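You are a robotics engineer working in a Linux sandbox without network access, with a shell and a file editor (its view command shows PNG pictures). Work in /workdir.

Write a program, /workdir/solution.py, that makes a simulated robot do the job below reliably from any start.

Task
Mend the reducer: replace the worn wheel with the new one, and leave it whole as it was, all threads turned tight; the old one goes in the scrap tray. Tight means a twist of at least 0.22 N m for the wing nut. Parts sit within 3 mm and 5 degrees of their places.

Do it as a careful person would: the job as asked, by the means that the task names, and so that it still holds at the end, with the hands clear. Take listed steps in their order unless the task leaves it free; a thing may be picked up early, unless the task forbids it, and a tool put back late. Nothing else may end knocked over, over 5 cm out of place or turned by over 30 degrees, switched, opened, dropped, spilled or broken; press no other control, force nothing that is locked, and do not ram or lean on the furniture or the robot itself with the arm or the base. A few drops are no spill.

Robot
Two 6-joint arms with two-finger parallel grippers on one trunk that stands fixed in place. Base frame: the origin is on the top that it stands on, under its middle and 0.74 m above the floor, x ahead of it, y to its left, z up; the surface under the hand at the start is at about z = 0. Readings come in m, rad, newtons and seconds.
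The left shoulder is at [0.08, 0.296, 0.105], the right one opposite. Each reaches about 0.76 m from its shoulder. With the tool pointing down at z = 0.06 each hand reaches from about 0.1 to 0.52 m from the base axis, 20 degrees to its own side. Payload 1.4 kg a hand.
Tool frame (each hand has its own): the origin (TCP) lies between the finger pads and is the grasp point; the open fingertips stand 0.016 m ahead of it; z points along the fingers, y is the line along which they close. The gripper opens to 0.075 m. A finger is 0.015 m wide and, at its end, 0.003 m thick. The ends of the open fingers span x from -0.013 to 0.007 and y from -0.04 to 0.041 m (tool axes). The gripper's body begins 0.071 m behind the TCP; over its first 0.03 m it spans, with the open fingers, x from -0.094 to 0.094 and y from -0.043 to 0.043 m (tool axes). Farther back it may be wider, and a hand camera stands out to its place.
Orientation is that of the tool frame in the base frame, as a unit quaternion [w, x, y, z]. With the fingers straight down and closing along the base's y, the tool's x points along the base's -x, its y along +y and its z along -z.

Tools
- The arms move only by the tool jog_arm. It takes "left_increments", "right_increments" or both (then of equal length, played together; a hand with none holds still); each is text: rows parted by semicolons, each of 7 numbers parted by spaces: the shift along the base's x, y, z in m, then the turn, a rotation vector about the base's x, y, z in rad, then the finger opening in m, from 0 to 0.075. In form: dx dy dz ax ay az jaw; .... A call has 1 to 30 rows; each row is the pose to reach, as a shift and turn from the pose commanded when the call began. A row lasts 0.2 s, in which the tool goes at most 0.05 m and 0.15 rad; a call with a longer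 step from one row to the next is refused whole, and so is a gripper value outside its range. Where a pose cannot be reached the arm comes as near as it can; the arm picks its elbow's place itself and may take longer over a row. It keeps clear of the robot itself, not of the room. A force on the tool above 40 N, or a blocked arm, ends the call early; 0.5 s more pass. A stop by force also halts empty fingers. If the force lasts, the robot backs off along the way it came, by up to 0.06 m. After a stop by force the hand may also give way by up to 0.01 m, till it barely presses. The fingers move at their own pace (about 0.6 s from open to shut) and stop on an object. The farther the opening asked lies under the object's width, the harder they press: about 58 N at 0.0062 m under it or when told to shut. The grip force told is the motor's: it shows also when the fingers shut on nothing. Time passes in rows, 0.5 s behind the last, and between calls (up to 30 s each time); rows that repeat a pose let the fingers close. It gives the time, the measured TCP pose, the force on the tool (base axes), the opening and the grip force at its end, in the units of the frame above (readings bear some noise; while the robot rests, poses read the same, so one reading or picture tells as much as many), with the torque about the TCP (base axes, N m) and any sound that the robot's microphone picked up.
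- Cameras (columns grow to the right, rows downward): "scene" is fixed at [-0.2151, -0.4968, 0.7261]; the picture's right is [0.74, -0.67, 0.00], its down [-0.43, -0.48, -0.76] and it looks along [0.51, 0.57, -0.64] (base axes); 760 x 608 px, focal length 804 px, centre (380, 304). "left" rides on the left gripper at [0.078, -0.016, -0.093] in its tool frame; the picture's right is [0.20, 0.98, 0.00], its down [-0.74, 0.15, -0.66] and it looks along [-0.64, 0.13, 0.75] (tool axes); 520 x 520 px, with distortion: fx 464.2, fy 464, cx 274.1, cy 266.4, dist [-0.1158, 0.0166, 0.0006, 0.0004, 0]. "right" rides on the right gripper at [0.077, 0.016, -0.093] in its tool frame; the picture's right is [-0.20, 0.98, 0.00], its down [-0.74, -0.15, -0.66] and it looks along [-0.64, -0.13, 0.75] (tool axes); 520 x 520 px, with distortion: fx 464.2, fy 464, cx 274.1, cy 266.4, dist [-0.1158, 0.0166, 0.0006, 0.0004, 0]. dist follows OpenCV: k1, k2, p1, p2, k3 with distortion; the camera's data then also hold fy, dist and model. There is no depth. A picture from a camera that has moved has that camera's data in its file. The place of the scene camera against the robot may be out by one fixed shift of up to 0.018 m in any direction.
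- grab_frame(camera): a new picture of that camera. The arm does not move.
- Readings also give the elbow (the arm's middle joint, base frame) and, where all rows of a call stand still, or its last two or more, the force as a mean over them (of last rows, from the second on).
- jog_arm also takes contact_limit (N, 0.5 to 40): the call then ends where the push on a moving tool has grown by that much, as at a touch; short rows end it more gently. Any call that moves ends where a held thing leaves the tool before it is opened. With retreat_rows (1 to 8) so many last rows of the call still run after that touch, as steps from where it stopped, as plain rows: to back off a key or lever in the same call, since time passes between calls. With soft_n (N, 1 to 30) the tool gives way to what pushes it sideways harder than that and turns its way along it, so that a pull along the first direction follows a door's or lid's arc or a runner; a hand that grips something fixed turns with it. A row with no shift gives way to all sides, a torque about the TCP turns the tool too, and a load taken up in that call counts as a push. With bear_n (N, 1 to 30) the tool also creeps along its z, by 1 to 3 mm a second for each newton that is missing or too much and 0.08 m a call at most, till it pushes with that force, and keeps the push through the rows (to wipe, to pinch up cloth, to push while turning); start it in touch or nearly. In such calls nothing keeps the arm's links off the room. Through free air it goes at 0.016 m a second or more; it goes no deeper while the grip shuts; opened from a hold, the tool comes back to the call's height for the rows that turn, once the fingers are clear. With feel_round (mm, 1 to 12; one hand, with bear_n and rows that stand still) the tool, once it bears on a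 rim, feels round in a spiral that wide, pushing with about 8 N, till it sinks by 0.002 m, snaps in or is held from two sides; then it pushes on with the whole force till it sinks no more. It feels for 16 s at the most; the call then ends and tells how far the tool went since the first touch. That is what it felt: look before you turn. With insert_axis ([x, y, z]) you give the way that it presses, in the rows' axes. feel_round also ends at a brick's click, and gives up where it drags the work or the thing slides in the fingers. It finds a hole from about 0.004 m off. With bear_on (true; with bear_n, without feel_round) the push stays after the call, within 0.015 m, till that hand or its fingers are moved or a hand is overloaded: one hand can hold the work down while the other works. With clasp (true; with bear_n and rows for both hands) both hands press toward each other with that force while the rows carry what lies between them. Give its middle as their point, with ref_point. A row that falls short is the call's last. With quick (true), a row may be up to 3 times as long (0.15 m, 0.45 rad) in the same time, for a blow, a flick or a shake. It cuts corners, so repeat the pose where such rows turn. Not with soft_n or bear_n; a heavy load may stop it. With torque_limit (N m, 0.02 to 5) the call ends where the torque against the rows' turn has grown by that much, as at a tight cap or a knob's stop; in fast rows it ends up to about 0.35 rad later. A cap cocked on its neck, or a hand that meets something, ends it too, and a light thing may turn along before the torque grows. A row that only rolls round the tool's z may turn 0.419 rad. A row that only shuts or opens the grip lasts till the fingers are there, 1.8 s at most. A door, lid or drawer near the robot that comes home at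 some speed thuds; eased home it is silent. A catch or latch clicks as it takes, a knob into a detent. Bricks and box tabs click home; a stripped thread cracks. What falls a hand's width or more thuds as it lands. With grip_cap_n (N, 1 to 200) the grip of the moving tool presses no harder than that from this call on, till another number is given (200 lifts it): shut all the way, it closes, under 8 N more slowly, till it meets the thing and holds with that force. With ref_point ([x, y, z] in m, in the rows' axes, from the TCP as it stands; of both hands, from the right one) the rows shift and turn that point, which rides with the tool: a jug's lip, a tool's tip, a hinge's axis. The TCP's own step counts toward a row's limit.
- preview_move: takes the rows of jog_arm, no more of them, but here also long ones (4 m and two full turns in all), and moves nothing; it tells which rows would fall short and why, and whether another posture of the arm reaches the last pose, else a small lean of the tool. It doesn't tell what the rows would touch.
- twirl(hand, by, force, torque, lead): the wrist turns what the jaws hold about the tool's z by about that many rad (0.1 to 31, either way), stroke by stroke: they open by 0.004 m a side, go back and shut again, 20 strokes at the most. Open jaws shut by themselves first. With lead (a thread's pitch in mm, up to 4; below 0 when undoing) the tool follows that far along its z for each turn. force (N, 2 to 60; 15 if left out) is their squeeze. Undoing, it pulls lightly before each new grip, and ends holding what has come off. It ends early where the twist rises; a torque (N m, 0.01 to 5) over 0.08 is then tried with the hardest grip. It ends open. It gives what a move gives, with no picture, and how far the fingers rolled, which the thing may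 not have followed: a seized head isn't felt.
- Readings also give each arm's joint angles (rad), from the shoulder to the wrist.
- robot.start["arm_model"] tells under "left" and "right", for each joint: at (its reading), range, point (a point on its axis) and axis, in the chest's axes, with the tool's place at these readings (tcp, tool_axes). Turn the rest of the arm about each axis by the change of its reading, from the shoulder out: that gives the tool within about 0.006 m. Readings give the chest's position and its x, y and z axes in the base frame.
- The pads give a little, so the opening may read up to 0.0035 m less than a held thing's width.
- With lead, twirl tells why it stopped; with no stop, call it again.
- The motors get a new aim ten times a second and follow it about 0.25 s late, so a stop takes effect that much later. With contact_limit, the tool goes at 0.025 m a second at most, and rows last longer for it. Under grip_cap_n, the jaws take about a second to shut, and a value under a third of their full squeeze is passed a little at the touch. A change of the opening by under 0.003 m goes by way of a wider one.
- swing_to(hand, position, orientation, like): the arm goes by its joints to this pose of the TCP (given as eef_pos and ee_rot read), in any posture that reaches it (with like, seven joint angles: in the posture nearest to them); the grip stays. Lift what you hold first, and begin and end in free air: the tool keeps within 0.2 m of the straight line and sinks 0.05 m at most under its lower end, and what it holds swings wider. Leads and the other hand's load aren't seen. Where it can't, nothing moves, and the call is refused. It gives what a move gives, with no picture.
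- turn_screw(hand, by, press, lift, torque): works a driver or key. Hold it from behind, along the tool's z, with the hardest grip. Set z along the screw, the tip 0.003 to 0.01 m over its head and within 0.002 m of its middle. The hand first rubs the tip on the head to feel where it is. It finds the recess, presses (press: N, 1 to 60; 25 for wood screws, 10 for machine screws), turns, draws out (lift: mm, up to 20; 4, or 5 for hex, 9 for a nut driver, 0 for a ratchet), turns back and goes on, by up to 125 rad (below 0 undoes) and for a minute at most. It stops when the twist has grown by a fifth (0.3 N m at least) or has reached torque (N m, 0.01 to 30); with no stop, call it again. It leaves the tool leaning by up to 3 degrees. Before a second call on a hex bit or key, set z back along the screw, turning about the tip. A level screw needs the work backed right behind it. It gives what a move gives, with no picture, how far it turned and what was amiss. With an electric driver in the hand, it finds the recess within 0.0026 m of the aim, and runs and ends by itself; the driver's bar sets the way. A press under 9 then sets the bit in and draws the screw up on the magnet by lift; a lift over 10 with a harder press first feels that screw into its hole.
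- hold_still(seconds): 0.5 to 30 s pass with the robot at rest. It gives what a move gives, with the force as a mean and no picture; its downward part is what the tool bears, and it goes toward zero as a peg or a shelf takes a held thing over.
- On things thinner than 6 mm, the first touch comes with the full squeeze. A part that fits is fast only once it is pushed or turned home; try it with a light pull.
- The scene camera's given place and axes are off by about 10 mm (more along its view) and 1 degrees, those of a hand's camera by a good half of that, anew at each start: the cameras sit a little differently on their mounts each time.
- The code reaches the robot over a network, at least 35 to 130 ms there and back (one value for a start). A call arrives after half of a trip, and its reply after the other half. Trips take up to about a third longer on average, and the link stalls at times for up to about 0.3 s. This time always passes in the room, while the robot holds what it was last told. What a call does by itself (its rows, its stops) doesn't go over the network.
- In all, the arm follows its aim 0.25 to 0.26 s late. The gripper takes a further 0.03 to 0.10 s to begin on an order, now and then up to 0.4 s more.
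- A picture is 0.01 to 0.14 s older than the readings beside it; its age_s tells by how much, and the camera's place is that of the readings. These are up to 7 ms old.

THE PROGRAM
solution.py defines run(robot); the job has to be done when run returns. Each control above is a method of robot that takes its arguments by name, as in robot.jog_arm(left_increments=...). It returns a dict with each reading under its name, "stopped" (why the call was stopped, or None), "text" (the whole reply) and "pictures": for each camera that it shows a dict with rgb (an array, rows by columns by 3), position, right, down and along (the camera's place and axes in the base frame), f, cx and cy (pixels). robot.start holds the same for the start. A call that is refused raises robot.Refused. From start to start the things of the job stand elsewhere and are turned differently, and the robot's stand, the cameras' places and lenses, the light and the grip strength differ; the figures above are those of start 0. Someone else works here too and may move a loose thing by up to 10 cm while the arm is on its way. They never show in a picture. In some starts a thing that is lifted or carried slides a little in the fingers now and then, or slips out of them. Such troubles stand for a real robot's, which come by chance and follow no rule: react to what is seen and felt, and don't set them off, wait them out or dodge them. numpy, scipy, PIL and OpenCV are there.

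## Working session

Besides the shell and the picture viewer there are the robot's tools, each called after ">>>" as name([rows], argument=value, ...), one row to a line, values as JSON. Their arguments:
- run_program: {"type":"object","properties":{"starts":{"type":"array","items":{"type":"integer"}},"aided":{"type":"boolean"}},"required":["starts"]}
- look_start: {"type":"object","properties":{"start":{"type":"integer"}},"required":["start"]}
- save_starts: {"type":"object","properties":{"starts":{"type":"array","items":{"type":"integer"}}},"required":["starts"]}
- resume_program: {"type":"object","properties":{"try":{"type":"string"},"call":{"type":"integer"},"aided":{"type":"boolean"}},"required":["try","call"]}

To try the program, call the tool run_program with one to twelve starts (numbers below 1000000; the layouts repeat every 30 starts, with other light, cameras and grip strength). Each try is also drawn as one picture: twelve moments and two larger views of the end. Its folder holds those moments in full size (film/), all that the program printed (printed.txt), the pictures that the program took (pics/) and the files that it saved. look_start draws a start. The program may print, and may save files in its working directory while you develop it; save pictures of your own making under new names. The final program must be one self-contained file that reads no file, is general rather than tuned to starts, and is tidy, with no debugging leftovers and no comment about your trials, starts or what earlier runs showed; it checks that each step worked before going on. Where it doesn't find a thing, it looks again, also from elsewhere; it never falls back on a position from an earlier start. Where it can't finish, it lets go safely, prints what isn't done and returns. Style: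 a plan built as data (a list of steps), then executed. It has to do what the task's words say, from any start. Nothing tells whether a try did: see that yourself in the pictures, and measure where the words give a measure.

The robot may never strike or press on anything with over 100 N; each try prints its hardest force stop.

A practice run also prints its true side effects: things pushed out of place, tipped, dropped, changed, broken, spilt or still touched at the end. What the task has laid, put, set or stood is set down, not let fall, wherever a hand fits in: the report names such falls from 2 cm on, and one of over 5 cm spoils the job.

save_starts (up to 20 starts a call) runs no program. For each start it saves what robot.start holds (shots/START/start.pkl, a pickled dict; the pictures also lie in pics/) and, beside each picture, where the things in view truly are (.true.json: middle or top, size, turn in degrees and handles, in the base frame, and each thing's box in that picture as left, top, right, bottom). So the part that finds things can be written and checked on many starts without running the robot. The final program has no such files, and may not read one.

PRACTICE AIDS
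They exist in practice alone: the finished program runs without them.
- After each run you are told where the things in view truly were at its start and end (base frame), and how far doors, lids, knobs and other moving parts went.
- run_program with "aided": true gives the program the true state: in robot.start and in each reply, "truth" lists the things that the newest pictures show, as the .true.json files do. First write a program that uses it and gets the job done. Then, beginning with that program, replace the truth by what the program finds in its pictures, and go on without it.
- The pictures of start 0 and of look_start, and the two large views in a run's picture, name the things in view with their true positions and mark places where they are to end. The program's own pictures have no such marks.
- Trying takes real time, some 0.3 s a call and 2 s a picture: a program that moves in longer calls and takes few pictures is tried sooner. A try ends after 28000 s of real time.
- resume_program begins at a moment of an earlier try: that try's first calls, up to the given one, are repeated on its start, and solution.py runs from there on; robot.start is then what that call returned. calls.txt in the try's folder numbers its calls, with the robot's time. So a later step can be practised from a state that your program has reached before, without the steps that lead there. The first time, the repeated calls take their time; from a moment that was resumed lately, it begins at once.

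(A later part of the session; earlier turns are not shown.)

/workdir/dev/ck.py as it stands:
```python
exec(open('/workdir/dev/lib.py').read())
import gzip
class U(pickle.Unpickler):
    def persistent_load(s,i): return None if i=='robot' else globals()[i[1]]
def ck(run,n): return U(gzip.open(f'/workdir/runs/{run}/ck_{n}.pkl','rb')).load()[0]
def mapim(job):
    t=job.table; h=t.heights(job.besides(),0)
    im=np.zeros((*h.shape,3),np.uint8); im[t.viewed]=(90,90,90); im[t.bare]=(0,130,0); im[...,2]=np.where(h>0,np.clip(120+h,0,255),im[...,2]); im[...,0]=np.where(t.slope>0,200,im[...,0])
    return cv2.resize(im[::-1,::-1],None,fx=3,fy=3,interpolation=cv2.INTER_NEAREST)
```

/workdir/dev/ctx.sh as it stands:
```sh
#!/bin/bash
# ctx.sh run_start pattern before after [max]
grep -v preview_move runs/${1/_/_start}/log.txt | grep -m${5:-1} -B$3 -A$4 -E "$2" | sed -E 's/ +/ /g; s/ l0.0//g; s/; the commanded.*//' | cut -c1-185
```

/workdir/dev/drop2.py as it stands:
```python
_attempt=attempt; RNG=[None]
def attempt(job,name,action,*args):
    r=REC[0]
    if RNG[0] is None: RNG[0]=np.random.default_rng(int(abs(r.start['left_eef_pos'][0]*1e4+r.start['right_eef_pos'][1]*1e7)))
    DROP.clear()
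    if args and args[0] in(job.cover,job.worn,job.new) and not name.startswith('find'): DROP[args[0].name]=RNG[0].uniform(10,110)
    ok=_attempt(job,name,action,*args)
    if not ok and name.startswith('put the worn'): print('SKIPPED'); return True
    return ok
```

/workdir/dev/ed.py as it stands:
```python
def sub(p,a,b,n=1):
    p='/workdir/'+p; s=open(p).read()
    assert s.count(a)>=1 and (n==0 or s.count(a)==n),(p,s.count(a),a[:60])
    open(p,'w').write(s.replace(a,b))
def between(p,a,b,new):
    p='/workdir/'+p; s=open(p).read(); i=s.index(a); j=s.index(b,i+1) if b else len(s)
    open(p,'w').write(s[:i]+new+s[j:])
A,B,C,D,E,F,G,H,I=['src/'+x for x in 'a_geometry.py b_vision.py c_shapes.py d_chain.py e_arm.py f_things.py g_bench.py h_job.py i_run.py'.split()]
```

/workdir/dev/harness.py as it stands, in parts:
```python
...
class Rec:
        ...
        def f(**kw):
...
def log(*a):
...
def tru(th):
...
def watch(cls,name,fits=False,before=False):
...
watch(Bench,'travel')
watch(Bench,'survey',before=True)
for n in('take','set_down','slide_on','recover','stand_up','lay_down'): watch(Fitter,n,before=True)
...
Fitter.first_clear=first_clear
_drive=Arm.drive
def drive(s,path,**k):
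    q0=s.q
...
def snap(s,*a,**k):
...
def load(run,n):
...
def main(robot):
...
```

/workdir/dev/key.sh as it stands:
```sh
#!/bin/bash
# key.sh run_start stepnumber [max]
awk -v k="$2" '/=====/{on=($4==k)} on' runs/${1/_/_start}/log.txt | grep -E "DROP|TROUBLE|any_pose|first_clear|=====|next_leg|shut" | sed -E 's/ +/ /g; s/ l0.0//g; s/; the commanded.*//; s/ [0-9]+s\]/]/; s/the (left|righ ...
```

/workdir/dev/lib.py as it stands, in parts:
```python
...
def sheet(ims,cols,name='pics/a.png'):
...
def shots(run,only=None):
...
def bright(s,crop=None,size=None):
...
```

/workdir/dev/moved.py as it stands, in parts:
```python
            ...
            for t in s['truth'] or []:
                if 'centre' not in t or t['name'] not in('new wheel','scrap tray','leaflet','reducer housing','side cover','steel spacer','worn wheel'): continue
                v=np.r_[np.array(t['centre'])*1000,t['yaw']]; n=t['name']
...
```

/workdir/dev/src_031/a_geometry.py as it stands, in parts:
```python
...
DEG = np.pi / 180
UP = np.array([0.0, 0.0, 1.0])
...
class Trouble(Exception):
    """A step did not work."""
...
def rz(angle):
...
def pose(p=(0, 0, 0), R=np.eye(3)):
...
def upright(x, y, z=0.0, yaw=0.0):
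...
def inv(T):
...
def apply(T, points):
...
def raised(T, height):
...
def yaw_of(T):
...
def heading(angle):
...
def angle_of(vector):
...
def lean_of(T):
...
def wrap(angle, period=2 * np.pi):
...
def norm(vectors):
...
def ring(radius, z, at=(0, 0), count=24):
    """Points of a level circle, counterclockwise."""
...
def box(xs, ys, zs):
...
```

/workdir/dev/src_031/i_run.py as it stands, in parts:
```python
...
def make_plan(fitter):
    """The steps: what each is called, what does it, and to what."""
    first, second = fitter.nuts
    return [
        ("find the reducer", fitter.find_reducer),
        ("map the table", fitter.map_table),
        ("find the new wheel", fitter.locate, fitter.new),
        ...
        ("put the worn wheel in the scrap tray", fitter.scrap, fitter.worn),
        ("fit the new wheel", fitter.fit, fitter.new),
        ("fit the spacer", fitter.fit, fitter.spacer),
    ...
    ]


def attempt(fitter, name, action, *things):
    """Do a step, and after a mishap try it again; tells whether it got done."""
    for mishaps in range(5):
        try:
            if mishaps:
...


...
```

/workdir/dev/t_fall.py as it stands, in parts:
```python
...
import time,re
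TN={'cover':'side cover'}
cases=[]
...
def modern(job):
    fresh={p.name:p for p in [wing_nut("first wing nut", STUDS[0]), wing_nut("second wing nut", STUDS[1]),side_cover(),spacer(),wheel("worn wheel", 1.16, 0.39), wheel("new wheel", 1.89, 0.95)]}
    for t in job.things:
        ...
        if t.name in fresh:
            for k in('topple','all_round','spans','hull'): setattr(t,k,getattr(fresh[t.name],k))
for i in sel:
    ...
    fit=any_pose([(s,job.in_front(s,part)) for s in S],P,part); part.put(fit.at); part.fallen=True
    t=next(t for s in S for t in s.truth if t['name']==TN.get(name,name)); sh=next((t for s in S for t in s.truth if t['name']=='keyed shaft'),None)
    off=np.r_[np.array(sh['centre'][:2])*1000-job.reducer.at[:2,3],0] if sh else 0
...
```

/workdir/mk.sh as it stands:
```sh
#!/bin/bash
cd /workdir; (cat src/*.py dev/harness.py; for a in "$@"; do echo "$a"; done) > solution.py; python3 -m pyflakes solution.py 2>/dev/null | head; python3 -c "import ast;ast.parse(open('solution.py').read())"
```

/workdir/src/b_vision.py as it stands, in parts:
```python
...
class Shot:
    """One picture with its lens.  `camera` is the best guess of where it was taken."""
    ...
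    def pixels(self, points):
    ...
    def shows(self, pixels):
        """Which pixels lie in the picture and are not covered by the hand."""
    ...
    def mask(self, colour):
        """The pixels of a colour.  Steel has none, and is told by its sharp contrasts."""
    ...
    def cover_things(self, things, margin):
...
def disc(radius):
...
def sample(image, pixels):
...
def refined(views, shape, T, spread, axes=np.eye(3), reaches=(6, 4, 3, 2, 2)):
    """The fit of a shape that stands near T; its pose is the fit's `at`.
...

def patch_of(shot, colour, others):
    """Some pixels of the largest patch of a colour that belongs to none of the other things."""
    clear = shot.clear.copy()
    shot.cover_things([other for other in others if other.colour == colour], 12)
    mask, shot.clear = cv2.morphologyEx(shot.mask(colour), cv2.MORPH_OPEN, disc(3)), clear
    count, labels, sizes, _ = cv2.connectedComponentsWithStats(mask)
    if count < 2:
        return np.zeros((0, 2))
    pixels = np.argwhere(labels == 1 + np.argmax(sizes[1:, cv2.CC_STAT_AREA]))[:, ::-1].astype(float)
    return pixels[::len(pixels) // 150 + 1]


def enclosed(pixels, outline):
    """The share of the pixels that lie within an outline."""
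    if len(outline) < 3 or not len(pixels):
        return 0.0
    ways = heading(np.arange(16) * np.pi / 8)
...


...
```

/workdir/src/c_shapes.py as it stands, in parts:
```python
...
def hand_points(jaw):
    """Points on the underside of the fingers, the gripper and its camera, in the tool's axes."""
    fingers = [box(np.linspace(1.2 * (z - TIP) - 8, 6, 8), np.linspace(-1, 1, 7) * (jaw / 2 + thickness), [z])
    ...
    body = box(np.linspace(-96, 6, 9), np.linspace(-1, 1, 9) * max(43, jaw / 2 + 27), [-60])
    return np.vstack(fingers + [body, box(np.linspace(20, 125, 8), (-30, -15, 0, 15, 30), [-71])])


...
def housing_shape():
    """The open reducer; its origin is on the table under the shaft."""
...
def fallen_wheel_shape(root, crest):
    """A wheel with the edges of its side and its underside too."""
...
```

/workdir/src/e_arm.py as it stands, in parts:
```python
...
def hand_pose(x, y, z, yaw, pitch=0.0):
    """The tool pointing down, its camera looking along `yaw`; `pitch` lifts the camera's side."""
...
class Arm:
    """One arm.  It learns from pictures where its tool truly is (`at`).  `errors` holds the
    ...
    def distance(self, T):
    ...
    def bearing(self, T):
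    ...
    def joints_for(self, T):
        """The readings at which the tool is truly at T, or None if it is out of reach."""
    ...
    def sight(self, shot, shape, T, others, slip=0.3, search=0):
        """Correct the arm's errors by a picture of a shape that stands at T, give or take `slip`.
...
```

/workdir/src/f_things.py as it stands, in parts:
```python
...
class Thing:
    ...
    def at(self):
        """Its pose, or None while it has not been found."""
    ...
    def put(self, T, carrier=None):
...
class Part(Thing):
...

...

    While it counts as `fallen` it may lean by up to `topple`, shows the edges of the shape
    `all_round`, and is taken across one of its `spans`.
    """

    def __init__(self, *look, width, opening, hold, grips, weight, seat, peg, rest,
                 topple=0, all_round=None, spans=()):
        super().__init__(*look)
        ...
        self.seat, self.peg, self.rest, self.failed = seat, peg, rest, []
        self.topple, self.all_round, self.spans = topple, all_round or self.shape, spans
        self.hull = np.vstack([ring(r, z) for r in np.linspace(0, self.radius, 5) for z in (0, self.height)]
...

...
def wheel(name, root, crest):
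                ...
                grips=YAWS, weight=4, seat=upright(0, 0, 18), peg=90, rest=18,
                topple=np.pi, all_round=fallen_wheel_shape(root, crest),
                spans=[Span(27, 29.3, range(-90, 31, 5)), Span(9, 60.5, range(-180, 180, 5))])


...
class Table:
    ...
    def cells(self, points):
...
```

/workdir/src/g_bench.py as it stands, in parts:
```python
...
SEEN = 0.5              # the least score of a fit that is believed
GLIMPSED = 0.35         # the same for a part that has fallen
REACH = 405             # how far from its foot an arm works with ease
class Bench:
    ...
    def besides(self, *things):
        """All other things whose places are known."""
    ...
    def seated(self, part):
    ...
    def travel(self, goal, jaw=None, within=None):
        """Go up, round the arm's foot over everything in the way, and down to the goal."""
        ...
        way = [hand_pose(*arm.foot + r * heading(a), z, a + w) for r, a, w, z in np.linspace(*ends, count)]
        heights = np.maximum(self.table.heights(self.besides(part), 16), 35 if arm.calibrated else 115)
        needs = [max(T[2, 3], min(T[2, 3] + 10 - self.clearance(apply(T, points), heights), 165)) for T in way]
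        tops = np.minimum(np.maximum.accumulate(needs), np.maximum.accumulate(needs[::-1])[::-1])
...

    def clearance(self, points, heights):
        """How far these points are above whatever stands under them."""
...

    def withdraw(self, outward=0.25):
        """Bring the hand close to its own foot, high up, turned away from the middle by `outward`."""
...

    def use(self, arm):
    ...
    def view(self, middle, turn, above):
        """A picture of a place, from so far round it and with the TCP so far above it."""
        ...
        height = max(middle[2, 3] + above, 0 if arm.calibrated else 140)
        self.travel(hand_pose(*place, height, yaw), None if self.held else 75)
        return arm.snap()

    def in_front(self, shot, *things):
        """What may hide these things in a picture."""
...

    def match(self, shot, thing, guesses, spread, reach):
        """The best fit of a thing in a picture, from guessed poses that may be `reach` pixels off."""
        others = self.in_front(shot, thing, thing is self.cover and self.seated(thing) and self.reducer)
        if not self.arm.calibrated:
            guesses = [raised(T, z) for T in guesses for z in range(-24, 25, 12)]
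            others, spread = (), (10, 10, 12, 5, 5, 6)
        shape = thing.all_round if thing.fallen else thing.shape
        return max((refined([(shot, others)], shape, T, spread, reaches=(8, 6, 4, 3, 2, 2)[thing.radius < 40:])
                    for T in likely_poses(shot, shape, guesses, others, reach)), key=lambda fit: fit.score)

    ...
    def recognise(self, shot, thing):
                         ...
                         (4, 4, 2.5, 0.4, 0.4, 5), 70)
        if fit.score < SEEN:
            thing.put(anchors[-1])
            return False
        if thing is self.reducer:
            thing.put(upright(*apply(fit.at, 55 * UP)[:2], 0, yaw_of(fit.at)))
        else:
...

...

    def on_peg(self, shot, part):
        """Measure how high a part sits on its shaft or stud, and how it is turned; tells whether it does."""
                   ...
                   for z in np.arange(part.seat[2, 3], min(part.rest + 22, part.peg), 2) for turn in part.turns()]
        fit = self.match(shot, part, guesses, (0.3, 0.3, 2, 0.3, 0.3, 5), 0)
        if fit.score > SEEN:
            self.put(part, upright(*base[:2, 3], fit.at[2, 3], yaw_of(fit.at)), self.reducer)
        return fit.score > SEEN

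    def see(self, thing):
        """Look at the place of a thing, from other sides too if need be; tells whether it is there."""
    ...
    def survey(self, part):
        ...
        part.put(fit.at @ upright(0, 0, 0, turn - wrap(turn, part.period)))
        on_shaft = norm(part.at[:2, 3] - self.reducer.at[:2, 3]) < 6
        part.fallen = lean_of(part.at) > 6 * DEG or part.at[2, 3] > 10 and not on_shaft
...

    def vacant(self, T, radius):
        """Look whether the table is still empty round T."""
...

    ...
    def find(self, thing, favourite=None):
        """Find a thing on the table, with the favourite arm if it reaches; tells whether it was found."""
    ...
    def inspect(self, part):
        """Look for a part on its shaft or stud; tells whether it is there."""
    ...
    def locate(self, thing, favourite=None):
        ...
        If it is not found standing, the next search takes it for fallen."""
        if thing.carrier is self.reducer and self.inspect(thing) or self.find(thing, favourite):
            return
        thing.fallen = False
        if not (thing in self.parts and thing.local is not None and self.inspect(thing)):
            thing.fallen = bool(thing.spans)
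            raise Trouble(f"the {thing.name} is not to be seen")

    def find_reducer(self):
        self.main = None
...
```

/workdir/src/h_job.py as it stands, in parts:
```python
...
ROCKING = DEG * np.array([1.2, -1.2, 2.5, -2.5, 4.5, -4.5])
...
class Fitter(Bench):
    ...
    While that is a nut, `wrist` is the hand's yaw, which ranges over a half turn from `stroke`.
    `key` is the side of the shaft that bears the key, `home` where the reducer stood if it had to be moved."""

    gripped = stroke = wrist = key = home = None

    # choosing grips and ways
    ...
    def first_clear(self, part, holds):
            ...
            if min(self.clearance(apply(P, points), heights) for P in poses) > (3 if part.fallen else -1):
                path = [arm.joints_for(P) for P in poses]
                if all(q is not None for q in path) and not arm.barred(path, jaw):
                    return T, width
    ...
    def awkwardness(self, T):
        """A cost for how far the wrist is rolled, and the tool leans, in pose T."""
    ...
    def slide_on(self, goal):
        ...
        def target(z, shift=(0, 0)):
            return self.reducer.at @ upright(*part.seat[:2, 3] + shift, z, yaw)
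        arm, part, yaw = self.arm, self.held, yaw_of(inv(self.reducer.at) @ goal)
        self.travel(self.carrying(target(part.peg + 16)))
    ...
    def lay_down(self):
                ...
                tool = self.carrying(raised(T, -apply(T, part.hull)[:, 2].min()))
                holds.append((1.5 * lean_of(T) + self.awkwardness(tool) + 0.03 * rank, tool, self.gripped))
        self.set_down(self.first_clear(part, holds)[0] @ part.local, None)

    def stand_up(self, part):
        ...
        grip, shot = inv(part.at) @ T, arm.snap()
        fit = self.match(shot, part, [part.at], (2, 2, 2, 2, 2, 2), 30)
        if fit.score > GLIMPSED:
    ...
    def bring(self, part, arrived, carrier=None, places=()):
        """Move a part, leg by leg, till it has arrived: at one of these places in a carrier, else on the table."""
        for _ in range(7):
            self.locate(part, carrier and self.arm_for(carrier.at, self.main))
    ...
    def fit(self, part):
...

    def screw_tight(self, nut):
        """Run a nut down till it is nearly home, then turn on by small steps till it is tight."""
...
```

```bash
cd /workdir && dev/ctx.sh 032_196 'not where it was' 9 12 | cut -c1-170; grep -A3 -m3 "no arm can move" runs/032_start196/log.txt | cut -c1-100 | head -3;  grep -B4 -m1 "no arm can move" runs/032_start196/log.txt | cut -c1-330
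```

```text
[576 813s] ===== 13 put on the first wing nut
[576 813s] find first wing nut ...
[577 819s] travel left hand [102.6 485.7 82.5] y74.9 l0.4 w 74.9 calls 1
[578 819s] recognise True sc 0.87/0.87/0.56 n121 first wing nut [111.4 508.3 0.6] y70.4 TRUE [129 505 0] y-110.0 l0
[578 819s] find True first wing nut [111.4 508.3 0.6] y70.4
[580 819s] next_leg cost 0.0 grip 0 goal [162. 190. 58.] y-49.9 reducer first wing nut [111.4 508.3 0.6] y70.4
[580 819s] take first wing nut 0.00 ...
[582 823s] travel left hand [110.9 507.2 40.5] y70.2 l0.4 w 52.1 calls 2
[583 823s] follow False sc 0.01 n119 first wing nut [111.4 508.3 0.6] y70.4 TRUE [147 421 0] y-125.0 l0
[583 823s] !!!! TROUBLE the first wing nut is not where it was
[583 823s] recover ...
[585 826s] travel left hand [109.9 505.4 114.2] y70.4 w 60.0 calls 1
[585 826s] recover 
[585 826s] find first wing nut ...
[586 827s] travel left hand [106.2 485.8 84.1] y76.0 l0.2 w 74.9 calls 1
[587 827s] recognise False sc 0.11/0.12/0.14 n121 first wing nut [111.4 508.3 0. ] y70.4 TRUE [147 421 0] y-125.0 l0
[588 829s] travel left hand [119.4 487.7 82.2] y110.6 l0.4 w 74.9 calls 1
[589 829s] recognise False sc 0.04/0.04/0.05 n121 first wing nut [111.4 508.3 0. ] y70.4 TRUE [147 421 0] y-125.0 l0
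[590 832s] travel left hand [ 93.5 494. 82.2] y42.0 l0.1 w 74.9 calls 1
[591 832s] recognise True sc 0.85/0.54/0.53 n70 first wing nut [170.2 575.3 0.7] y70.1 TRUE [187 572 0] y70.0 l0
[592 834s] travel left hand [168.2 553.3 83.3] y79.6 l0.7 w 74.9 calls 1
[593 834s] recognise True sc 0.90/0.89/0.37 n83 first wing nut [169.4 574.7 0.8] y70.7 TRUE [187 572 0] y70.0 l0
[594 834s] !!!! TROUBLE no arm can move the first wing nut
[594 834s] recover  ...
[596 837s]  travel  left hand [169.  554.3 111.7] y79.5 l0.1 w 74.9 calls 1
[592 834s]  travel  left hand [168.2 553.3  83.3] y79.6 l0.7 w 74.9 calls 1
[593 834s]  recognise True sc 0.90/0.89/0.37 n83 first wing nut [169.4 574.7   0.8] y70.7 l0.0 TRUE [187 572 0] y70.0 l0
[593 834s] find True first wing nut [169.4 574.7   0.8] y70.7 l0.0
[594 834s] next_leg  first wing nut [169.4 574.7   0.8] y70.7 l0.0
[594 834s] !!!! TROUBLE no arm can move the first wing nut
```

```bash
cd /workdir && dev/key.sh 032_194 9 30 | tail -17; dev/ctx.sh 032_198 'does not get to' 4 0 4 | cut -c1-200
```

```text
[311] !!!! TROUBLE test drop
[324] any_pose sc 0.66 n822 tilt 179 [180.1 -57.3 16.2] TRUE [161 -60 0] y165.0 l180
[325] first_clear hand [179.5 -62.3 28.4] y86.1 l39.4 w 60.5 cost 2.28 of best 2.23 part tilt 140
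[333] shut right hand [176.6 -61.4 29.4] y86.5 l39.5 w 61.0 calls 1 worn wheel [177.4 -57.2 32.9] y-3.8 l0.9
[335] first_clear hand [ 212.7 -108. 37.2] y-0.0 l45.0 w 60.5 cost 2.97 of best 2.80 part tilt 95
[336] !!!! TROUBLE  in row 23 (right hand): the held thing left the tool
[348] any_pose sc 0.66 n828 tilt 178 [ 186.9 -100.1 16.1] TRUE [166 -102 0] y115.0 l180
[352] first_clear hand [ 184.3 -103.5 28.7] y56.6 l34.1 w 60.5 cost 2.29 of best 2.22 part tilt 145
[357] shut right hand [ 180.8 -100.9 29.8] y56.8 l33.1 w 61.6 calls 1 worn wheel [182.8 -96.5 33. ] y67.0 l1.4
[359] first_clear hand [ 212.8 -108. 37.5] y-0.0 l45.0 w 60.5 cost 3.10 of best 2.93 part tilt 100
[360] !!!! TROUBLE  in row 20 (right hand): the arm was blocked
[361] first_clear hand [ 212.8 -108. 37.5] y-0.0 l45.0 w 60.5 cost 3.10 of best 2.93 part tilt 100
[362] !!!! TROUBLE  in row 13 (right hand): the arm was blocked (forearm on something outside)
[363] first_clear hand [ 212.8 -108. 37.5] y-0.0 l45.0 w 60.5 cost 3.10 of best 2.93 part tilt 100
[380] any_pose sc 0.56 n828 tilt 178 [ 181.2 -105.2 17. ] TRUE [160 -108 0] y58.0 l180
[381] first_clear hand [ 178.6 -109.3 29.3] y59.9 l38.7 w 60.5 cost 2.25 of best 2.21 part tilt 140
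[384] !!!! TROUBLE the right hand does not get to its place
[362 585s] first_clear hand [127. -71.8 27.3] y71.6 l34.6 w 60.5 cost 2.29 of best 2.22 part tilt 145
[363 592s] ! jog_arm: right hand out of reach, approached as far as the arm can: row 8 (row 8: the arm would meet the robot's body; short by 0.004 m and 0.122 rad)
[364 593s] ! jog_arm: right hand out of reach, approached as far as the arm can: row 1 (row 1: the arm would meet the robot's body; short by 0.006 m and 0.14 rad)
[365 594s] ! jog_arm: right hand out of reach, approached as far as the arm can: row 1 (row 1: the arm would meet the robot's body; short by 0.006 m and 0.14 rad)
[365 594s] !!!! TROUBLE the right hand does not get to its place
--
[433 681s] first_clear hand [127.9 -71. 28.5] y76.2 l35.2 w 60.5 cost 2.30 of best 2.23 part tilt 145
[434 688s] ! jog_arm: right hand out of reach, approached as far as the arm can: row 8 (row 8: the arm would meet the robot's body; short by 0.006 m and 0.192 rad)
[435 689s] ! jog_arm: right hand out of reach, approached as far as the arm can: row 1 (row 1: the arm would meet the robot's body; short by 0.002 m and 0.105 rad)
[436 690s] ! jog_arm: right hand out of reach, approached as far as the arm can: row 1 (row 1: the arm would meet the robot's body; short by 0.002 m and 0.105 rad)
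[436 690s] !!!! TROUBLE the right hand does not get to its place
--
[478 742s] first_clear hand [129.7 -72.9 28.7] y88.7 l39.2 w 60.5 cost 2.27 of best 2.22 part tilt 140
[479 750s] ! jog_arm: right hand out of reach, approached as far as the arm can: row 9 (row 9: the arm would meet the robot's body; short by 0.008 m and 0.227 rad)
[480 750s] ! jog_arm: right hand out of reach, approached as far as the arm can: row 1 (row 1: the arm would meet the robot's body; short by 0.003 m and 0.122 rad)
[481 751s] ! jog_arm: right hand out of reach, approached as far as the arm can: row 1 (row 1: the arm would meet the robot's body; short by 0.003 m and 0.122 rad)
[481 751s] !!!! TROUBLE the right hand does not get to its place
--
[504 781s] ! jog_arm: right hand out of reach, approached as far as the arm can: row 1 (row 1: the arm would meet the robot's body; short by 0.008 m and 0.017 rad)
[505 782s] ! jog_arm: right hand out of reach, approached as far as the arm can: row 1 (row 1: the arm would meet the robot's body; short by 0.008 m and 0.0 rad)
[506 783s] ! jog_arm: right hand out of reach, approached as far as the arm can: row 1 (row 1: the arm would meet the robot's body; short by 0.008 m and 0.0 rad)
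[507 784s] ! jog_arm: right hand out of reach, approached as far as the arm can: row 1 (row 1: the arm would meet the robot's body; short by 0.006 m and 0.0 rad)
[507 784s] !!!! TROUBLE the right hand does not get to its place
```

```bash
cd /workdir && grep -E "^\[(361|362|43[0-3]|47[5-8]) .*preview" runs/032_start198/log.txt | cut -c1-360; sed -n '362,364p' runs/032_start198/calls.txt | cut -c1-900
```

```text
[361 585s]  ! preview_move: right hand would fall short: row 4 (row 4: the arm would meet the robot's body; short by 0.006 m and 0.0 rad; no clear posture reaches the last pose from here; it does with the tool turned by [-0.209, -0.122, -0.087] rad about the base axes)
[476 742s]  ! preview_move: right hand would fall short: row 5 (row 5: the arm would meet the robot's body; short by 0.01 m and 0.0 rad; no clear posture reaches the last pose from here; it does with the tool turned by [-0.209, -0.105, -0.105] rad about the base axes)
[477 742s]  ! preview_move: right hand would fall short: row 5 (row 5: the arm would meet the robot's body; short by 0.012 m and 0.0 rad; no clear posture reaches the last pose from here; it does with the tool turned by [-0.227, -0.07, -0.105] rad about the base axes)
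362 589.9 s preview_move
363 592.1 s jog_arm
364 593.0 s jog_arm
```

```bash
cd /workdir && cat > /tmp/t.py <<'EOF'
exec(open('/workdir/dev/lib.py').read())
ims=[]
for run in ['032_start191','032_start195','032_start199','032_start213','032_start197','032_start200']:
    S=shots(run); c=[]
    for n,s in S.items():
        R=s.things['reducer']; T={t['name']:t for t in s.truth or [] if 'centre' in t}
        if R is None or 'keyed shaft' not in T or s.width<70: continue
        sh=np.array(T['keyed shaft']['centre'])
        if any(k in T and norm(np.array(T[k]['centre'])[:2]-sh[:2])<.06 for k in('worn wheel','new wheel','side cover')): continue
        p=s.pixels(apply(R,[0,0,40]))
        if s.shows(s.pixels(apply(R,ring(14,35)))).all(): c.append((norm(s.camera[:3,3]-apply(R,[0,0,40])),n,p,T['keyed shaft']['yaw']))
    for d,n,p,y in sorted(c,key=lambda c:c[0])[:2]:
        s=S[n]; im=bright(s,(max(0,int(p[0])-70),max(0,int(p[1])-70),140),300)
        e=apply(inv(s.things['reducer']),s.camera[:3,3])
        cv2.putText(im,'%s:%d y%.0f eye %.0f r%.0f'%(run[-3:],n,y,angle_of(e)/DEG,norm(e[:2])),(3,15),0,.5,(255,255,0)); ims.append(im)
sheet(ims,4)
EOF
python3 /tmp/t.py
```

```text
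(no output)
```

View /workdir/pics/a.png

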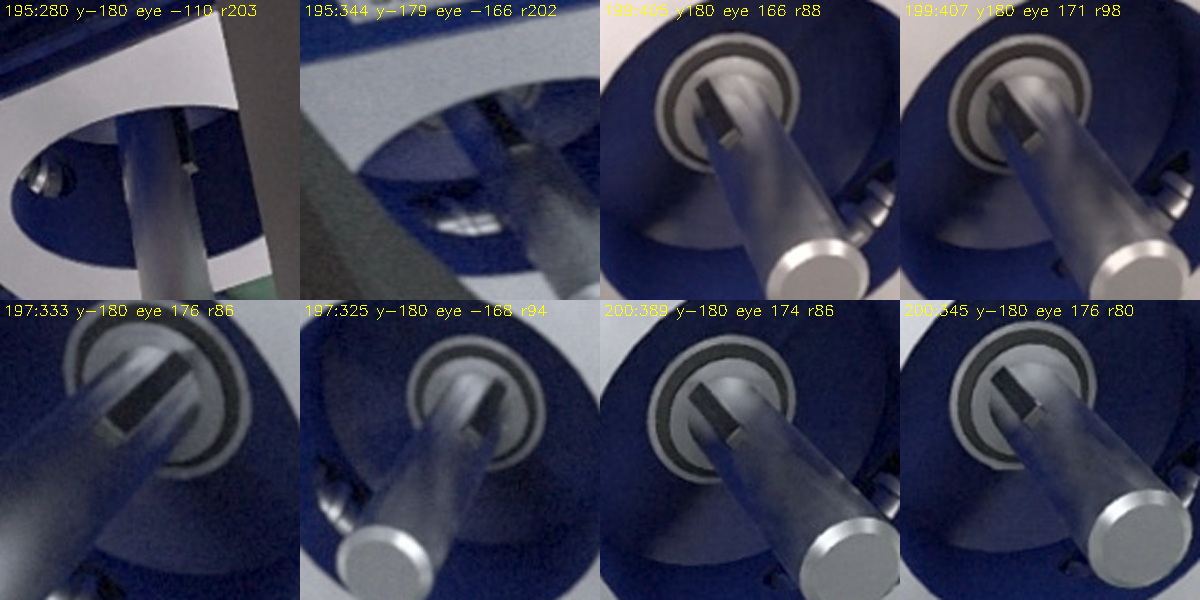

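```bash
cd /workdir && cat > /tmp/t.py <<'EOF'
exec(open('/workdir/dev/lib.py').read())
H=housing_shape(); C=[]
for d in sorted(glob.glob('runs/03[12]_*')):
    run=d[5:]; S=shots(run); c=[]
    for n,s in S.items():
        R=s.things['reducer']; T={t['name']:t for t in s.truth or [] if 'centre' in t}
        if R is None or 'keyed shaft' not in T or s.width<70: continue
        sh=np.array(T['keyed shaft']['centre'])
        if any(k in T and norm(np.array(T[k]['centre'])[:2]-sh[:2])<.06 for k in('worn wheel','new wheel','side cover')): continue
        if s.things['new wheel'] is None or norm(s.things['new wheel'][:2,3]-R[:2,3])<5: continue
        if s.shows(s.pixels(apply(R,ring(12,35)))).all() and norm(s.camera[:2,3]-R[:2,3])<150: c.append((norm(s.camera[:3,3]-apply(R,[0,0,40])),n,T['keyed shaft']['yaw']-T['reducer housing']['yaw']-90))
    for _,n,y in sorted(c)[:2]:
        s=S[n]; f=refined([(s,())],H,s.things['reducer'],[3,3,3,1,1,1],reaches=(10,8,6,4,3,2,2))
        if f.score>.6: C.append((run[-3:],n,s,f.at,y))
pickle.dump([(r,n,s.picture,s.camera,s.clear,T,y) for r,n,s,T,y in C],open('/tmp/keys.pkl','wb')); print(len(C))
ims=[]
for r,n,s,T,y in C[:16]:
    K=T@upright(0,0,0,y*DEG); g=np.stack(np.meshgrid([9.3],np.arange(-8,8,.2),np.arange(54,14,-.2),indexing='ij'),-1)[0].transpose(1,0,2)
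    im=sample(s.rgb,s.pixels(apply(K,g))); im=(255*(im/im.max())**.7).astype('uint8'); im[::25,:4]=(255,0,0); im[:5,[30,50]]=(255,0,0)
    e=apply(inv(K),s.camera[:3,3]); cv2.putText(im,'%.0f'%(angle_of(e)/DEG),(3,195),0,.4,(255,255,0)); ims.append(im)
sheet(ims,16)
EOF
python3 /tmp/t.py
```

```text
21
```

View /workdir/pics/a.png

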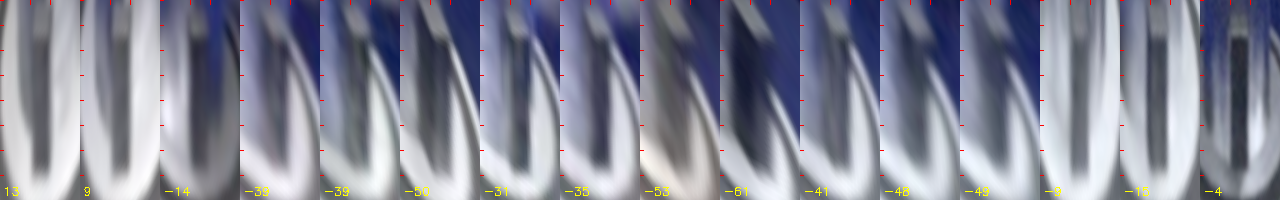

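```bash
cd /workdir && cat > /tmp/t.py <<'EOF'
exec(open('/workdir/dev/lib.py').read())
def key_turn(shot,T):
    grey,turns=shot.rgb.max(2)+10,np.arange(-50,51)*DEG
    def brightness(across):
        patch=box([9.3],across,range(21,34,2))
        return np.log(sample(grey,shot.pixels(apply(T,[patch@rz(a).T for a in turns])))).mean(1)
    contrast=brightness((-2.7,2.7))-brightness((-1.2,0,1.2))
    return turns[np.argmax(contrast)],contrast.max(),np.max(contrast[abs(turns-turns[np.argmax(contrast)])>.25])
for r,n,p,cam,clear,T,y in pickle.load(open('/tmp/keys.pkl','rb')):
    s=Shot(p); s.camera=cam; s.clear=clear; K=T@upright(0,0,0,y*DEG); e=apply(inv(K),cam[:3,3])
    a,c,c2=key_turn(s,K); print(r,n,y,'eye %.0f r %.0f: %.0f c %.2f next %.2f'%(angle_of(e)/DEG,norm(e[:2]),a/DEG,c,c2))
EOF
python3 /tmp/t.py
```

```text
150 221 -180.0 eye 13 r 68: 1 c 0.81 next 0.01
150 272 -180.0 eye 9 r 71: 1 c 0.75 next 0.05
152 242 -179.0 eye -14 r 105: -2 c 0.57 next 0.05
152 240 -179.0 eye -39 r 125: -3 c 0.43 next 0.03
157 255 180.0 eye -39 r 128: -2 c 0.46 next 0.03
159 277 180.0 eye -50 r 100: -2 c 0.44 next 0.30
159 251 -180.0 eye -31 r 131: 0 c 0.74 next -0.01
160 236 -180.0 eye -35 r 130: 0 c 0.67 next -0.02
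163 241 180.0 eye -53 r 123: -4 c 0.36 next 0.10
166 296 180.0 eye -61 r 128: -14 c 0.58 next 0.33
166 270 180.0 eye -41 r 125: -1 c 0.42 next 0.08
183 349 -180.0 eye -48 r 130: -4 c 0.43 next 0.03
183 288 -180.0 eye -49 r 128: -3 c 0.48 next 0.04
192 377 -180.0 eye -9 r 64: -1 c 0.72 next 0.01
192 578 181.0 eye -15 r 79: -5 c 0.94 next 0.32
197 333 -180.0 eye -4 r 86: -2 c 1.09 next 0.34
197 325 -180.0 eye 12 r 93: -1 c 0.86 next 0.04
199 405 180.0 eye -14 r 88: 2 c 0.92 next 0.14
199 407 180.0 eye -9 r 99: 2 c 0.78 next 0.15
200 389 -180.0 eye -6 r 86: 0 c 0.91 next 0.22
200 345 -180.0 eye -4 r 81: 1 c 1.09 next 0.26
```

```bash
cd /workdir && cat > /tmp/t.py <<'EOF'
exec(open('/workdir/dev/ck.py').read())
job=ck('032_start191',141); S=shots('032_start191',{141,143}); 
print([t for t in S[141].truth if t['name']=='leaflet'])
t=job.table
for y in(60,100,200,300,400,440,480): 
    j=t.cells(np.array([0,y]))[1]; i=np.argmax(t.slope[:,j]>0); print(y,t.places[i,j,0],end='; ')
print()
def go(s,*P,**k):
    for T in P:
        if not np.isscalar(T): print(T[:3,3].round(),round(yaw_of(T)/DEG),'clear %.0f'%job.clearance(apply(T,hand_points(75)),t.slope))
    raise SystemExit
Arm.go=go
job.inspect(job.nuts[1])
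EOF
python3 /tmp/t.py
```

```text
[{'name': 'leaflet', 'centre': [0.406, 0.234, 0.133], 'size': [0.42, 0.193, 0.265], 'yaw': -100.0, 'tilt': 0, 'foot_top_z': [0.0, 0.265]}]
60 272.0; 100 272.0; 200 292.0; 300 308.0; 400 324.0; 440 332.0; 480 344.0; 
[176. 574.  60.] 70 clear inf
[202. 560.  60.] 65 clear inf
[226. 543.  60.] 59 clear inf
[248. 524.  60.] 53 clear inf
[269. 503.  60.] 47 clear inf
[286. 480.  94.] 41 clear 58
[302. 456. 150.] 35 clear 42
[315. 430. 165.] 29 clear 17
[325. 404. 165.] 23 clear -15
[332. 376. 165.] 18 clear -39
[337. 349. 165.] 12 clear -55
[339. 321. 165.] 6 clear -55
[338. 293. 165.] 0 clear -55
[334. 266. 165.] -6 clear -55
[327. 239. 165.] -12 clear -47
[318. 213. 165.] -18 clear -39
[307. 189. 165.] -24 clear -39
[293. 165. 165.] -29 clear -23
[277. 144. 165.] -35 clear -7
[259. 124. 165.] -41 clear 25
[239. 106. 150.] -47 clear 42
[218.  91. 104.] -53 clear 44
[218.  91.  99.] -53 clear 39
```

```bash
cd /workdir && cat > /tmp/e5.py <<'EOF'
exec(open('/workdir/dev/ed.py').read())
sub(C,'''    """Points on the underside of the fingers, the gripper and its camera, in the tool's axes."""''','''    """Points on the underside of the fingers, the gripper and its camera, and on the wrist, in the tool's axes."""''')
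sub(C,'''    return np.vstack(fingers + [body, box(np.linspace(20, 125, 8), (-30, -15, 0, 15, 30), [-71])])
''','''    camera = box(np.linspace(20, 125, 8), (-30, -15, 0, 15, 30), [-71])
    return np.vstack([*fingers, body, camera, *[ring(50, z, count=8) for z in (-140, -210, -280)]])
''')
sub(G,'''        heights = np.maximum(self.table.heights(self.besides(part), 16), 35 if arm.calibrated else 115)
''','''        way[1:-1] = [self.drawn_in(T, points + [0, 0, min(T[2, 3] - 135, 0)]) for T in way[1:-1]]
        heights = np.maximum(self.table.heights(self.besides(part), 16), 35 if arm.calibrated else 115)
''')
sub(G,'''    def withdraw(self''','''    def drawn_in(self, T, points):
        """Pose T, brought nearer to the arm's foot till these points of the tool are clear of the slope."""
        inward = pose(np.r_[-8 * heading(self.arm.bearing(T)), 0])
        while self.clearance(apply(T, points), self.table.slope) < 0 and self.arm.distance(T) > 165:
            T = inward @ T
        return T

    def withdraw(self''')
sub(G,'''        self.travel(hand_pose(*place, height, yaw), None if self.held else 75)
        return arm.snap()''','''        self.travel(self.drawn_in(hand_pose(*place, height, yaw), hand_points(75) - 25 * UP), None if self.held else 75)
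        return arm.snap()''')
# twins
sub(G,'''        if fit.score < SEEN:
            thing.put(anchors[-1])
''','''        another = any(norm(other.at[:3, 3] - fit.at[:3, 3]) < 10 for other in self.besides(thing, self.tray))
        if fit.score < SEEN or another:
            thing.put(anchors[-1])
''')
# patches
between(B,'def patch_of(','def enclosed(','''def patch_of(shot, colour, others):
    """Some pixels of the largest patch of a colour that belongs to none of the other things,
    and has the table or the reducer round it rather than paper."""
    clear, ground = shot.clear.copy(), shot.mask("green") | shot.mask("blue")
    shot.cover_things([other for other in others if other.colour == colour], 12)
    mask, shot.clear = cv2.morphologyEx(shot.mask(colour), cv2.MORPH_OPEN, disc(3)), clear
    _, labels, sizes, _ = cv2.connectedComponentsWithStats(mask)
    for label in 1 + np.argsort(-sizes[1:, cv2.CC_STAT_AREA])[:8]:
        patch = np.uint8(labels == label)
        if ground[cv2.dilate(patch, disc(14)) > cv2.dilate(mask, disc(6))].sum() > 3 * np.sqrt(patch.sum()):
            pixels = np.argwhere(patch)[:, ::-1].astype(float)
            return pixels[::len(pixels) // 150 + 1]
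    return np.zeros((0, 2))


''')
s=open('/workdir/'+B).read().rstrip('\n')+'''


def key_turn(shot, T):
    """By what angle the dark key on the bare shaft lies off the x axis of a wheel's seat T; 0 if it does not show."""
    grey, turns = shot.rgb.max(2) + 10, np.arange(-45, 46) * DEG

    def brightness(across):
        patch = box([9.3], across, range(3, 16, 2))
        return np.log(sample(grey, shot.pixels(apply(T, [patch @ rz(a).T for a in turns])))).mean(1)
    contrast = brightness((-2.7, 2.7)) - brightness((-1.2, 0, 1.2))
    return turns[np.argmax(contrast)] if contrast.max() > 0.3 else 0


'''
open('/workdir/'+B,'w').write(s)
sub(G,'GLIMPSED = 0.35','GLIMPSED = 0.38')
between(G,'        on_shaft = norm(','    def vacant(','''        if lean_of(part.at) > 6 * DEG or part.at[2, 3] > 10:
            return True
        part.put(upright(*part.at[:2, 3], 0, yaw_of(part.at)))
        return self.see(part)

    def fell_back(self, part):
        """Look from high up whether a part that has fallen is on the shaft again."""
        self.use(self.main)
        shot = self.view(raised(self.reducer.at, 50), 0, 85)
        self.sight(shot)
        return self.on_peg(shot, part, 8)

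''')
sub(G,'def match(self, shot, thing, guesses, spread, reach):','def match(self, shot, thing, guesses, spread, reach, shape=None):')
sub(G,'        shape = thing.all_round if thing.fallen else thing.shape\n','        shape = shape or thing.shape\n')
sub(G,'''        others = self.in_front(shot, thing, thing is self.cover and self.seated(thing) and self.reducer)
''','''        others = self.in_front(shot, thing, thing is self.cover and guesses[0][2, 3] > 40 and self.reducer)
''')
sub(H,'(2, 2, 2, 2, 2, 2), 30)','[2] * 6, 30, part.all_round)')
sub(G,'''        if thing is self.reducer:
            thing.put(upright(*apply(fit.at, 55''','''        thing.fallen = False
        if thing is self.reducer:
            thing.put(upright(*apply(fit.at, 55''')
sub(G,'def on_peg(self, shot, part):','def on_peg(self, shot, part, reach=0):')
sub(G,'''(0.3, 0.3, 2, 0.3, 0.3, 5), 0)
        if fit.score > SEEN:
''','''(0.3, 0.3, 2, 0.3, 0.3, 5), reach)
        if fit.score > SEEN:
            part.fallen = False
''')
between(G,'        if thing.carrier is self.reducer and self.inspect(thing) or','    def find_reducer(','''        mounted = thing.carrier is self.reducer or thing.fallen and self.fell_back(thing)
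        if not (mounted and self.inspect(thing) or self.find(thing, favourite)
                or thing in self.parts and thing.local is not None and self.inspect(thing)):
            thing.fallen = bool(thing.spans)
            raise Trouble(f"the {thing.name} is not to be seen")

''')
# rests, margins
sub(F,'''    `all_round`, and is taken across one of its `spans`.
''','''    `all_round`, and is taken across one of its `spans`.  Let go at a lean within one of the
    ranges `steady` (degrees), it rights itself or stays as it is.
''')
sub(F,'topple=0, all_round=None, spans=()):','topple=0, all_round=None, spans=(), steady=((0, 25),)):')
sub(F,'self.topple, self.all_round, self.spans = topple, all_round or self.shape, spans','self.topple, self.all_round, self.spans, self.steady = topple, all_round or self.shape, spans, steady')
sub(F,'all_round=fallen_wheel_shape(root, crest),','all_round=fallen_wheel_shape(root, crest), steady=[(0, 57), (82, 92), (133, 142)],')
sub(H,'''                holds.append((1.5 * lean_of(T) + self.awkwardness(tool) + 0.03 * rank, tool, self.gripped))
''','''                steady = any(low <= lean_of(T) / DEG <= high for low, high in part.steady)
                cost = 1.5 * lean_of(T) + (0 if steady else 3) + self.awkwardness(tool) + 0.03 * rank
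                holds.append((cost, tool, self.gripped))
''')
sub(H,'''                path = [arm.joints_for(P) for P in poses]
''','''                inward = pose(np.r_[-15 * heading(arm.bearing(T)), 0])
                path = [arm.joints_for(P) for P in poses + [inward @ P for P in poses]]
''')
# key
sub(H,'''    `key` is the side of the shaft that bears the key, `home` where the reducer stood if it had to be moved."""

    gripped = stroke = wrist = key = home = None
''','''    `key` is the side of the shaft that bore the key, and `shaft_turn` how far it has been knocked round.
    `home` is where the reducer stood, if it had to be moved."""

    gripped = stroke = wrist = key = shaft_turn = home = None
''')
sub(H,'''            return self.reducer.at @ upright(*part.seat[:2, 3] + shift, z, yaw)
''','''            onto_key = self.shaft_turn if part is self.new and z > 37 else 0
            return self.reducer.at @ upright(*part.seat[:2, 3] + shift, z, yaw + onto_key)
''')
sub(H,'''    def screw_tight(self''','''    def fit_wheel(self, part):
        """Look whether the key on the shaft is still where it was, and fit a wheel."""
        self.use(self.main)
        facing = wrap(yaw_of(self.reducer.at @ part.seat) + np.pi - self.main.bearing(self.reducer.at))
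        shot = self.view(raised(self.reducer.at, 50), np.clip(facing, -1.4, 1.4), 85)
        turn = key_turn(shot, self.reducer.at @ part.seat) if abs(facing) < 2 and self.sight(shot) else 0
        self.shaft_turn = turn if abs(turn) > ROCKING.max() else 0
        self.fit(part)

    def screw_tight(self''')
sub(I,'fitter.fit, fitter.new','fitter.fit_wheel, fitter.new')
sub('dev/harness.py',"_drive=Arm.drive\n",'''_kt=key_turn
def key_turn(shot,T):
    a=_kt(shot,T); log('key_turn %.0f'%(a/DEG),'seat %.0f'%(yaw_of(T)/DEG),tru(JOB[0].reducer)); return a
_drive=Arm.drive
''')
sub('dev/harness.py',"watch(Bench,'survey',before=True)","watch(Bench,'survey',before=True); watch(Bench,'fell_back')")
sub('dev/t_fall.py',"'spans','hull'","'spans','hull','steady'")
EOF
python3 /tmp/e5.py; ./mk.sh; python3 /tmp/t.py | tail -19 | cut -c1-40 | paste - - - ; (python3 dev/t_fall.py "range(0,18)" > /tmp/o1 2>&1 &  python3 dev/t_fall.py "range(18,36)" > /tmp/o2 2>&1; wait; cat /tmp/o1 /tmp/o2 | sed -E 's/ [0-9]+\+[0-9]+s//; s/  +/ /g' | grep -vE "tilt [0-5]$")
```

```text
[269. 503.  60.] 47 clear inf	[286. 480.  94.] 41 clear 58	[302. 456. 150.] 35 clear 42
[300. 423. 165.] 29 clear 41	[295. 392. 165.] 23 clear 41	[294. 366. 165.] 18 clear 33
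[289. 340. 165.] 12 clear 41	[291. 317. 165.] 6 clear 33	[290. 294. 165.] 0 clear 41
[294. 271. 165.] -6 clear 33	[288. 248. 165.] -12 clear 41	[280. 226. 165.] -18 clear 33
[270. 205. 165.] -24 clear 41	[265. 181. 165.] -29 clear 33	[258. 158. 165.] -35 clear 41
[253. 129. 165.] -41 clear 33	[239. 106. 150.] -47 clear 42	[218.  91. 104.] -53 clear 44
[218.  91.  99.] -53 clear 39		
0 150 worn sc 0.63 tilt 180/180 z67 [-1. 0. -1.] pick w60 lean 50 rel 130; put lean 40 tilt 90
1 150 new sc 0.61 tilt 179/180 z15 [-0. -2. -1.] pick w60 lean 39 rel 140; put lean 5 tilt 135
6 152 worn sc 0.46 tilt 89/90 z29 [-0. -0. -2.] pick w60 lean 9 rel 80; put lean 45 tilt 35
9 157 worn sc 0.48 tilt 91/90 z29 [ 1. 1. -2.] pick w60 lean 41 rel 50; put lean 40 tilt 10
12 158 worn sc 0.54 tilt 86/86 z66 [-2. 0. -2.] pick w29 lean 21 rel 65; put lean 45 tilt 20
15 159 worn sc 0.72 tilt 179/180 z14 [ 0. 1. -2.] pick w60 lean 39 rel 140; put lean 5 tilt 135
18 160 worn sc 0.50 tilt 92/90 z31 [ 1. -0. -0.] pick w60 lean 22 rel 70; put lean 40 tilt 30
21 162 worn sc 0.47 tilt 85/86 z68 [-3. 0. -0.] pick w60 lean 20 rel 65; put lean 35 tilt 30
23 162 cove sc 0.66 tilt 53/53 z48 [-2. -0. 1.] pick w37 lean 16 rel 55; put lean 40 tilt 15
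24 163 worn sc 0.61 tilt 139/140 z22 [-0. -0. 0.] the hand has no room for the worn wheel
27 165 worn sc 0.57 tilt 103/102 z71 [ 1. 1. -1.] pick w60 lean 18 rel 85; put lean 40 tilt 45
28 165 new sc 0.60 tilt 179/180 z15 [-1. 2. -1.] pick w60 lean 25 rel 155; put lean 20 tilt 135
30 166 worn sc 0.68 tilt 180/180 z15 [ 0. -1. -1.] pick w60 lean 35 rel 145; put lean 10 tilt 135
31 166 new sc 0.54 tilt 139/139 z22 [ 2. -0. 0.] pick w60 lean 37 rel 110; put lean 25 tilt 85
33 183 worn sc 0.40 tilt 139/139 z22 [ 2. -1. 0.] pick w60 lean 37 rel 105; put lean 20 tilt 85
34 183 new sc 0.47 tilt 138/139 z22 [-80. 7. -0.] pick w60 lean 35 rel 105; put lean 20 tilt 85
```

```bash
cd /workdir && cat > /tmp/e6.py <<'EOF'
exec(open('/workdir/dev/ed.py').read())
sub(G,'guesses[0][2, 3] > 40 and','self.seated(thing) and')
sub(G,'''        another = any(norm(other.at[:3, 3] - fit.at[:3, 3]) < 10 for other in self.besides(thing, self.tray))
''','''        another = thing in self.parts and any(norm(other.at[:3, 3] - fit.at[:3, 3]) < 10
                                              for other in self.besides(thing, self.tray))
''')
sub(H,'for _ in range(7):','for _ in range(8):')
sub(I,'range(5)','range(7)')
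EOF
python3 /tmp/e6.py; ./mk.sh "$(cat dev/drop.py dev/drop2.py)"
```

```text
(no output)
```

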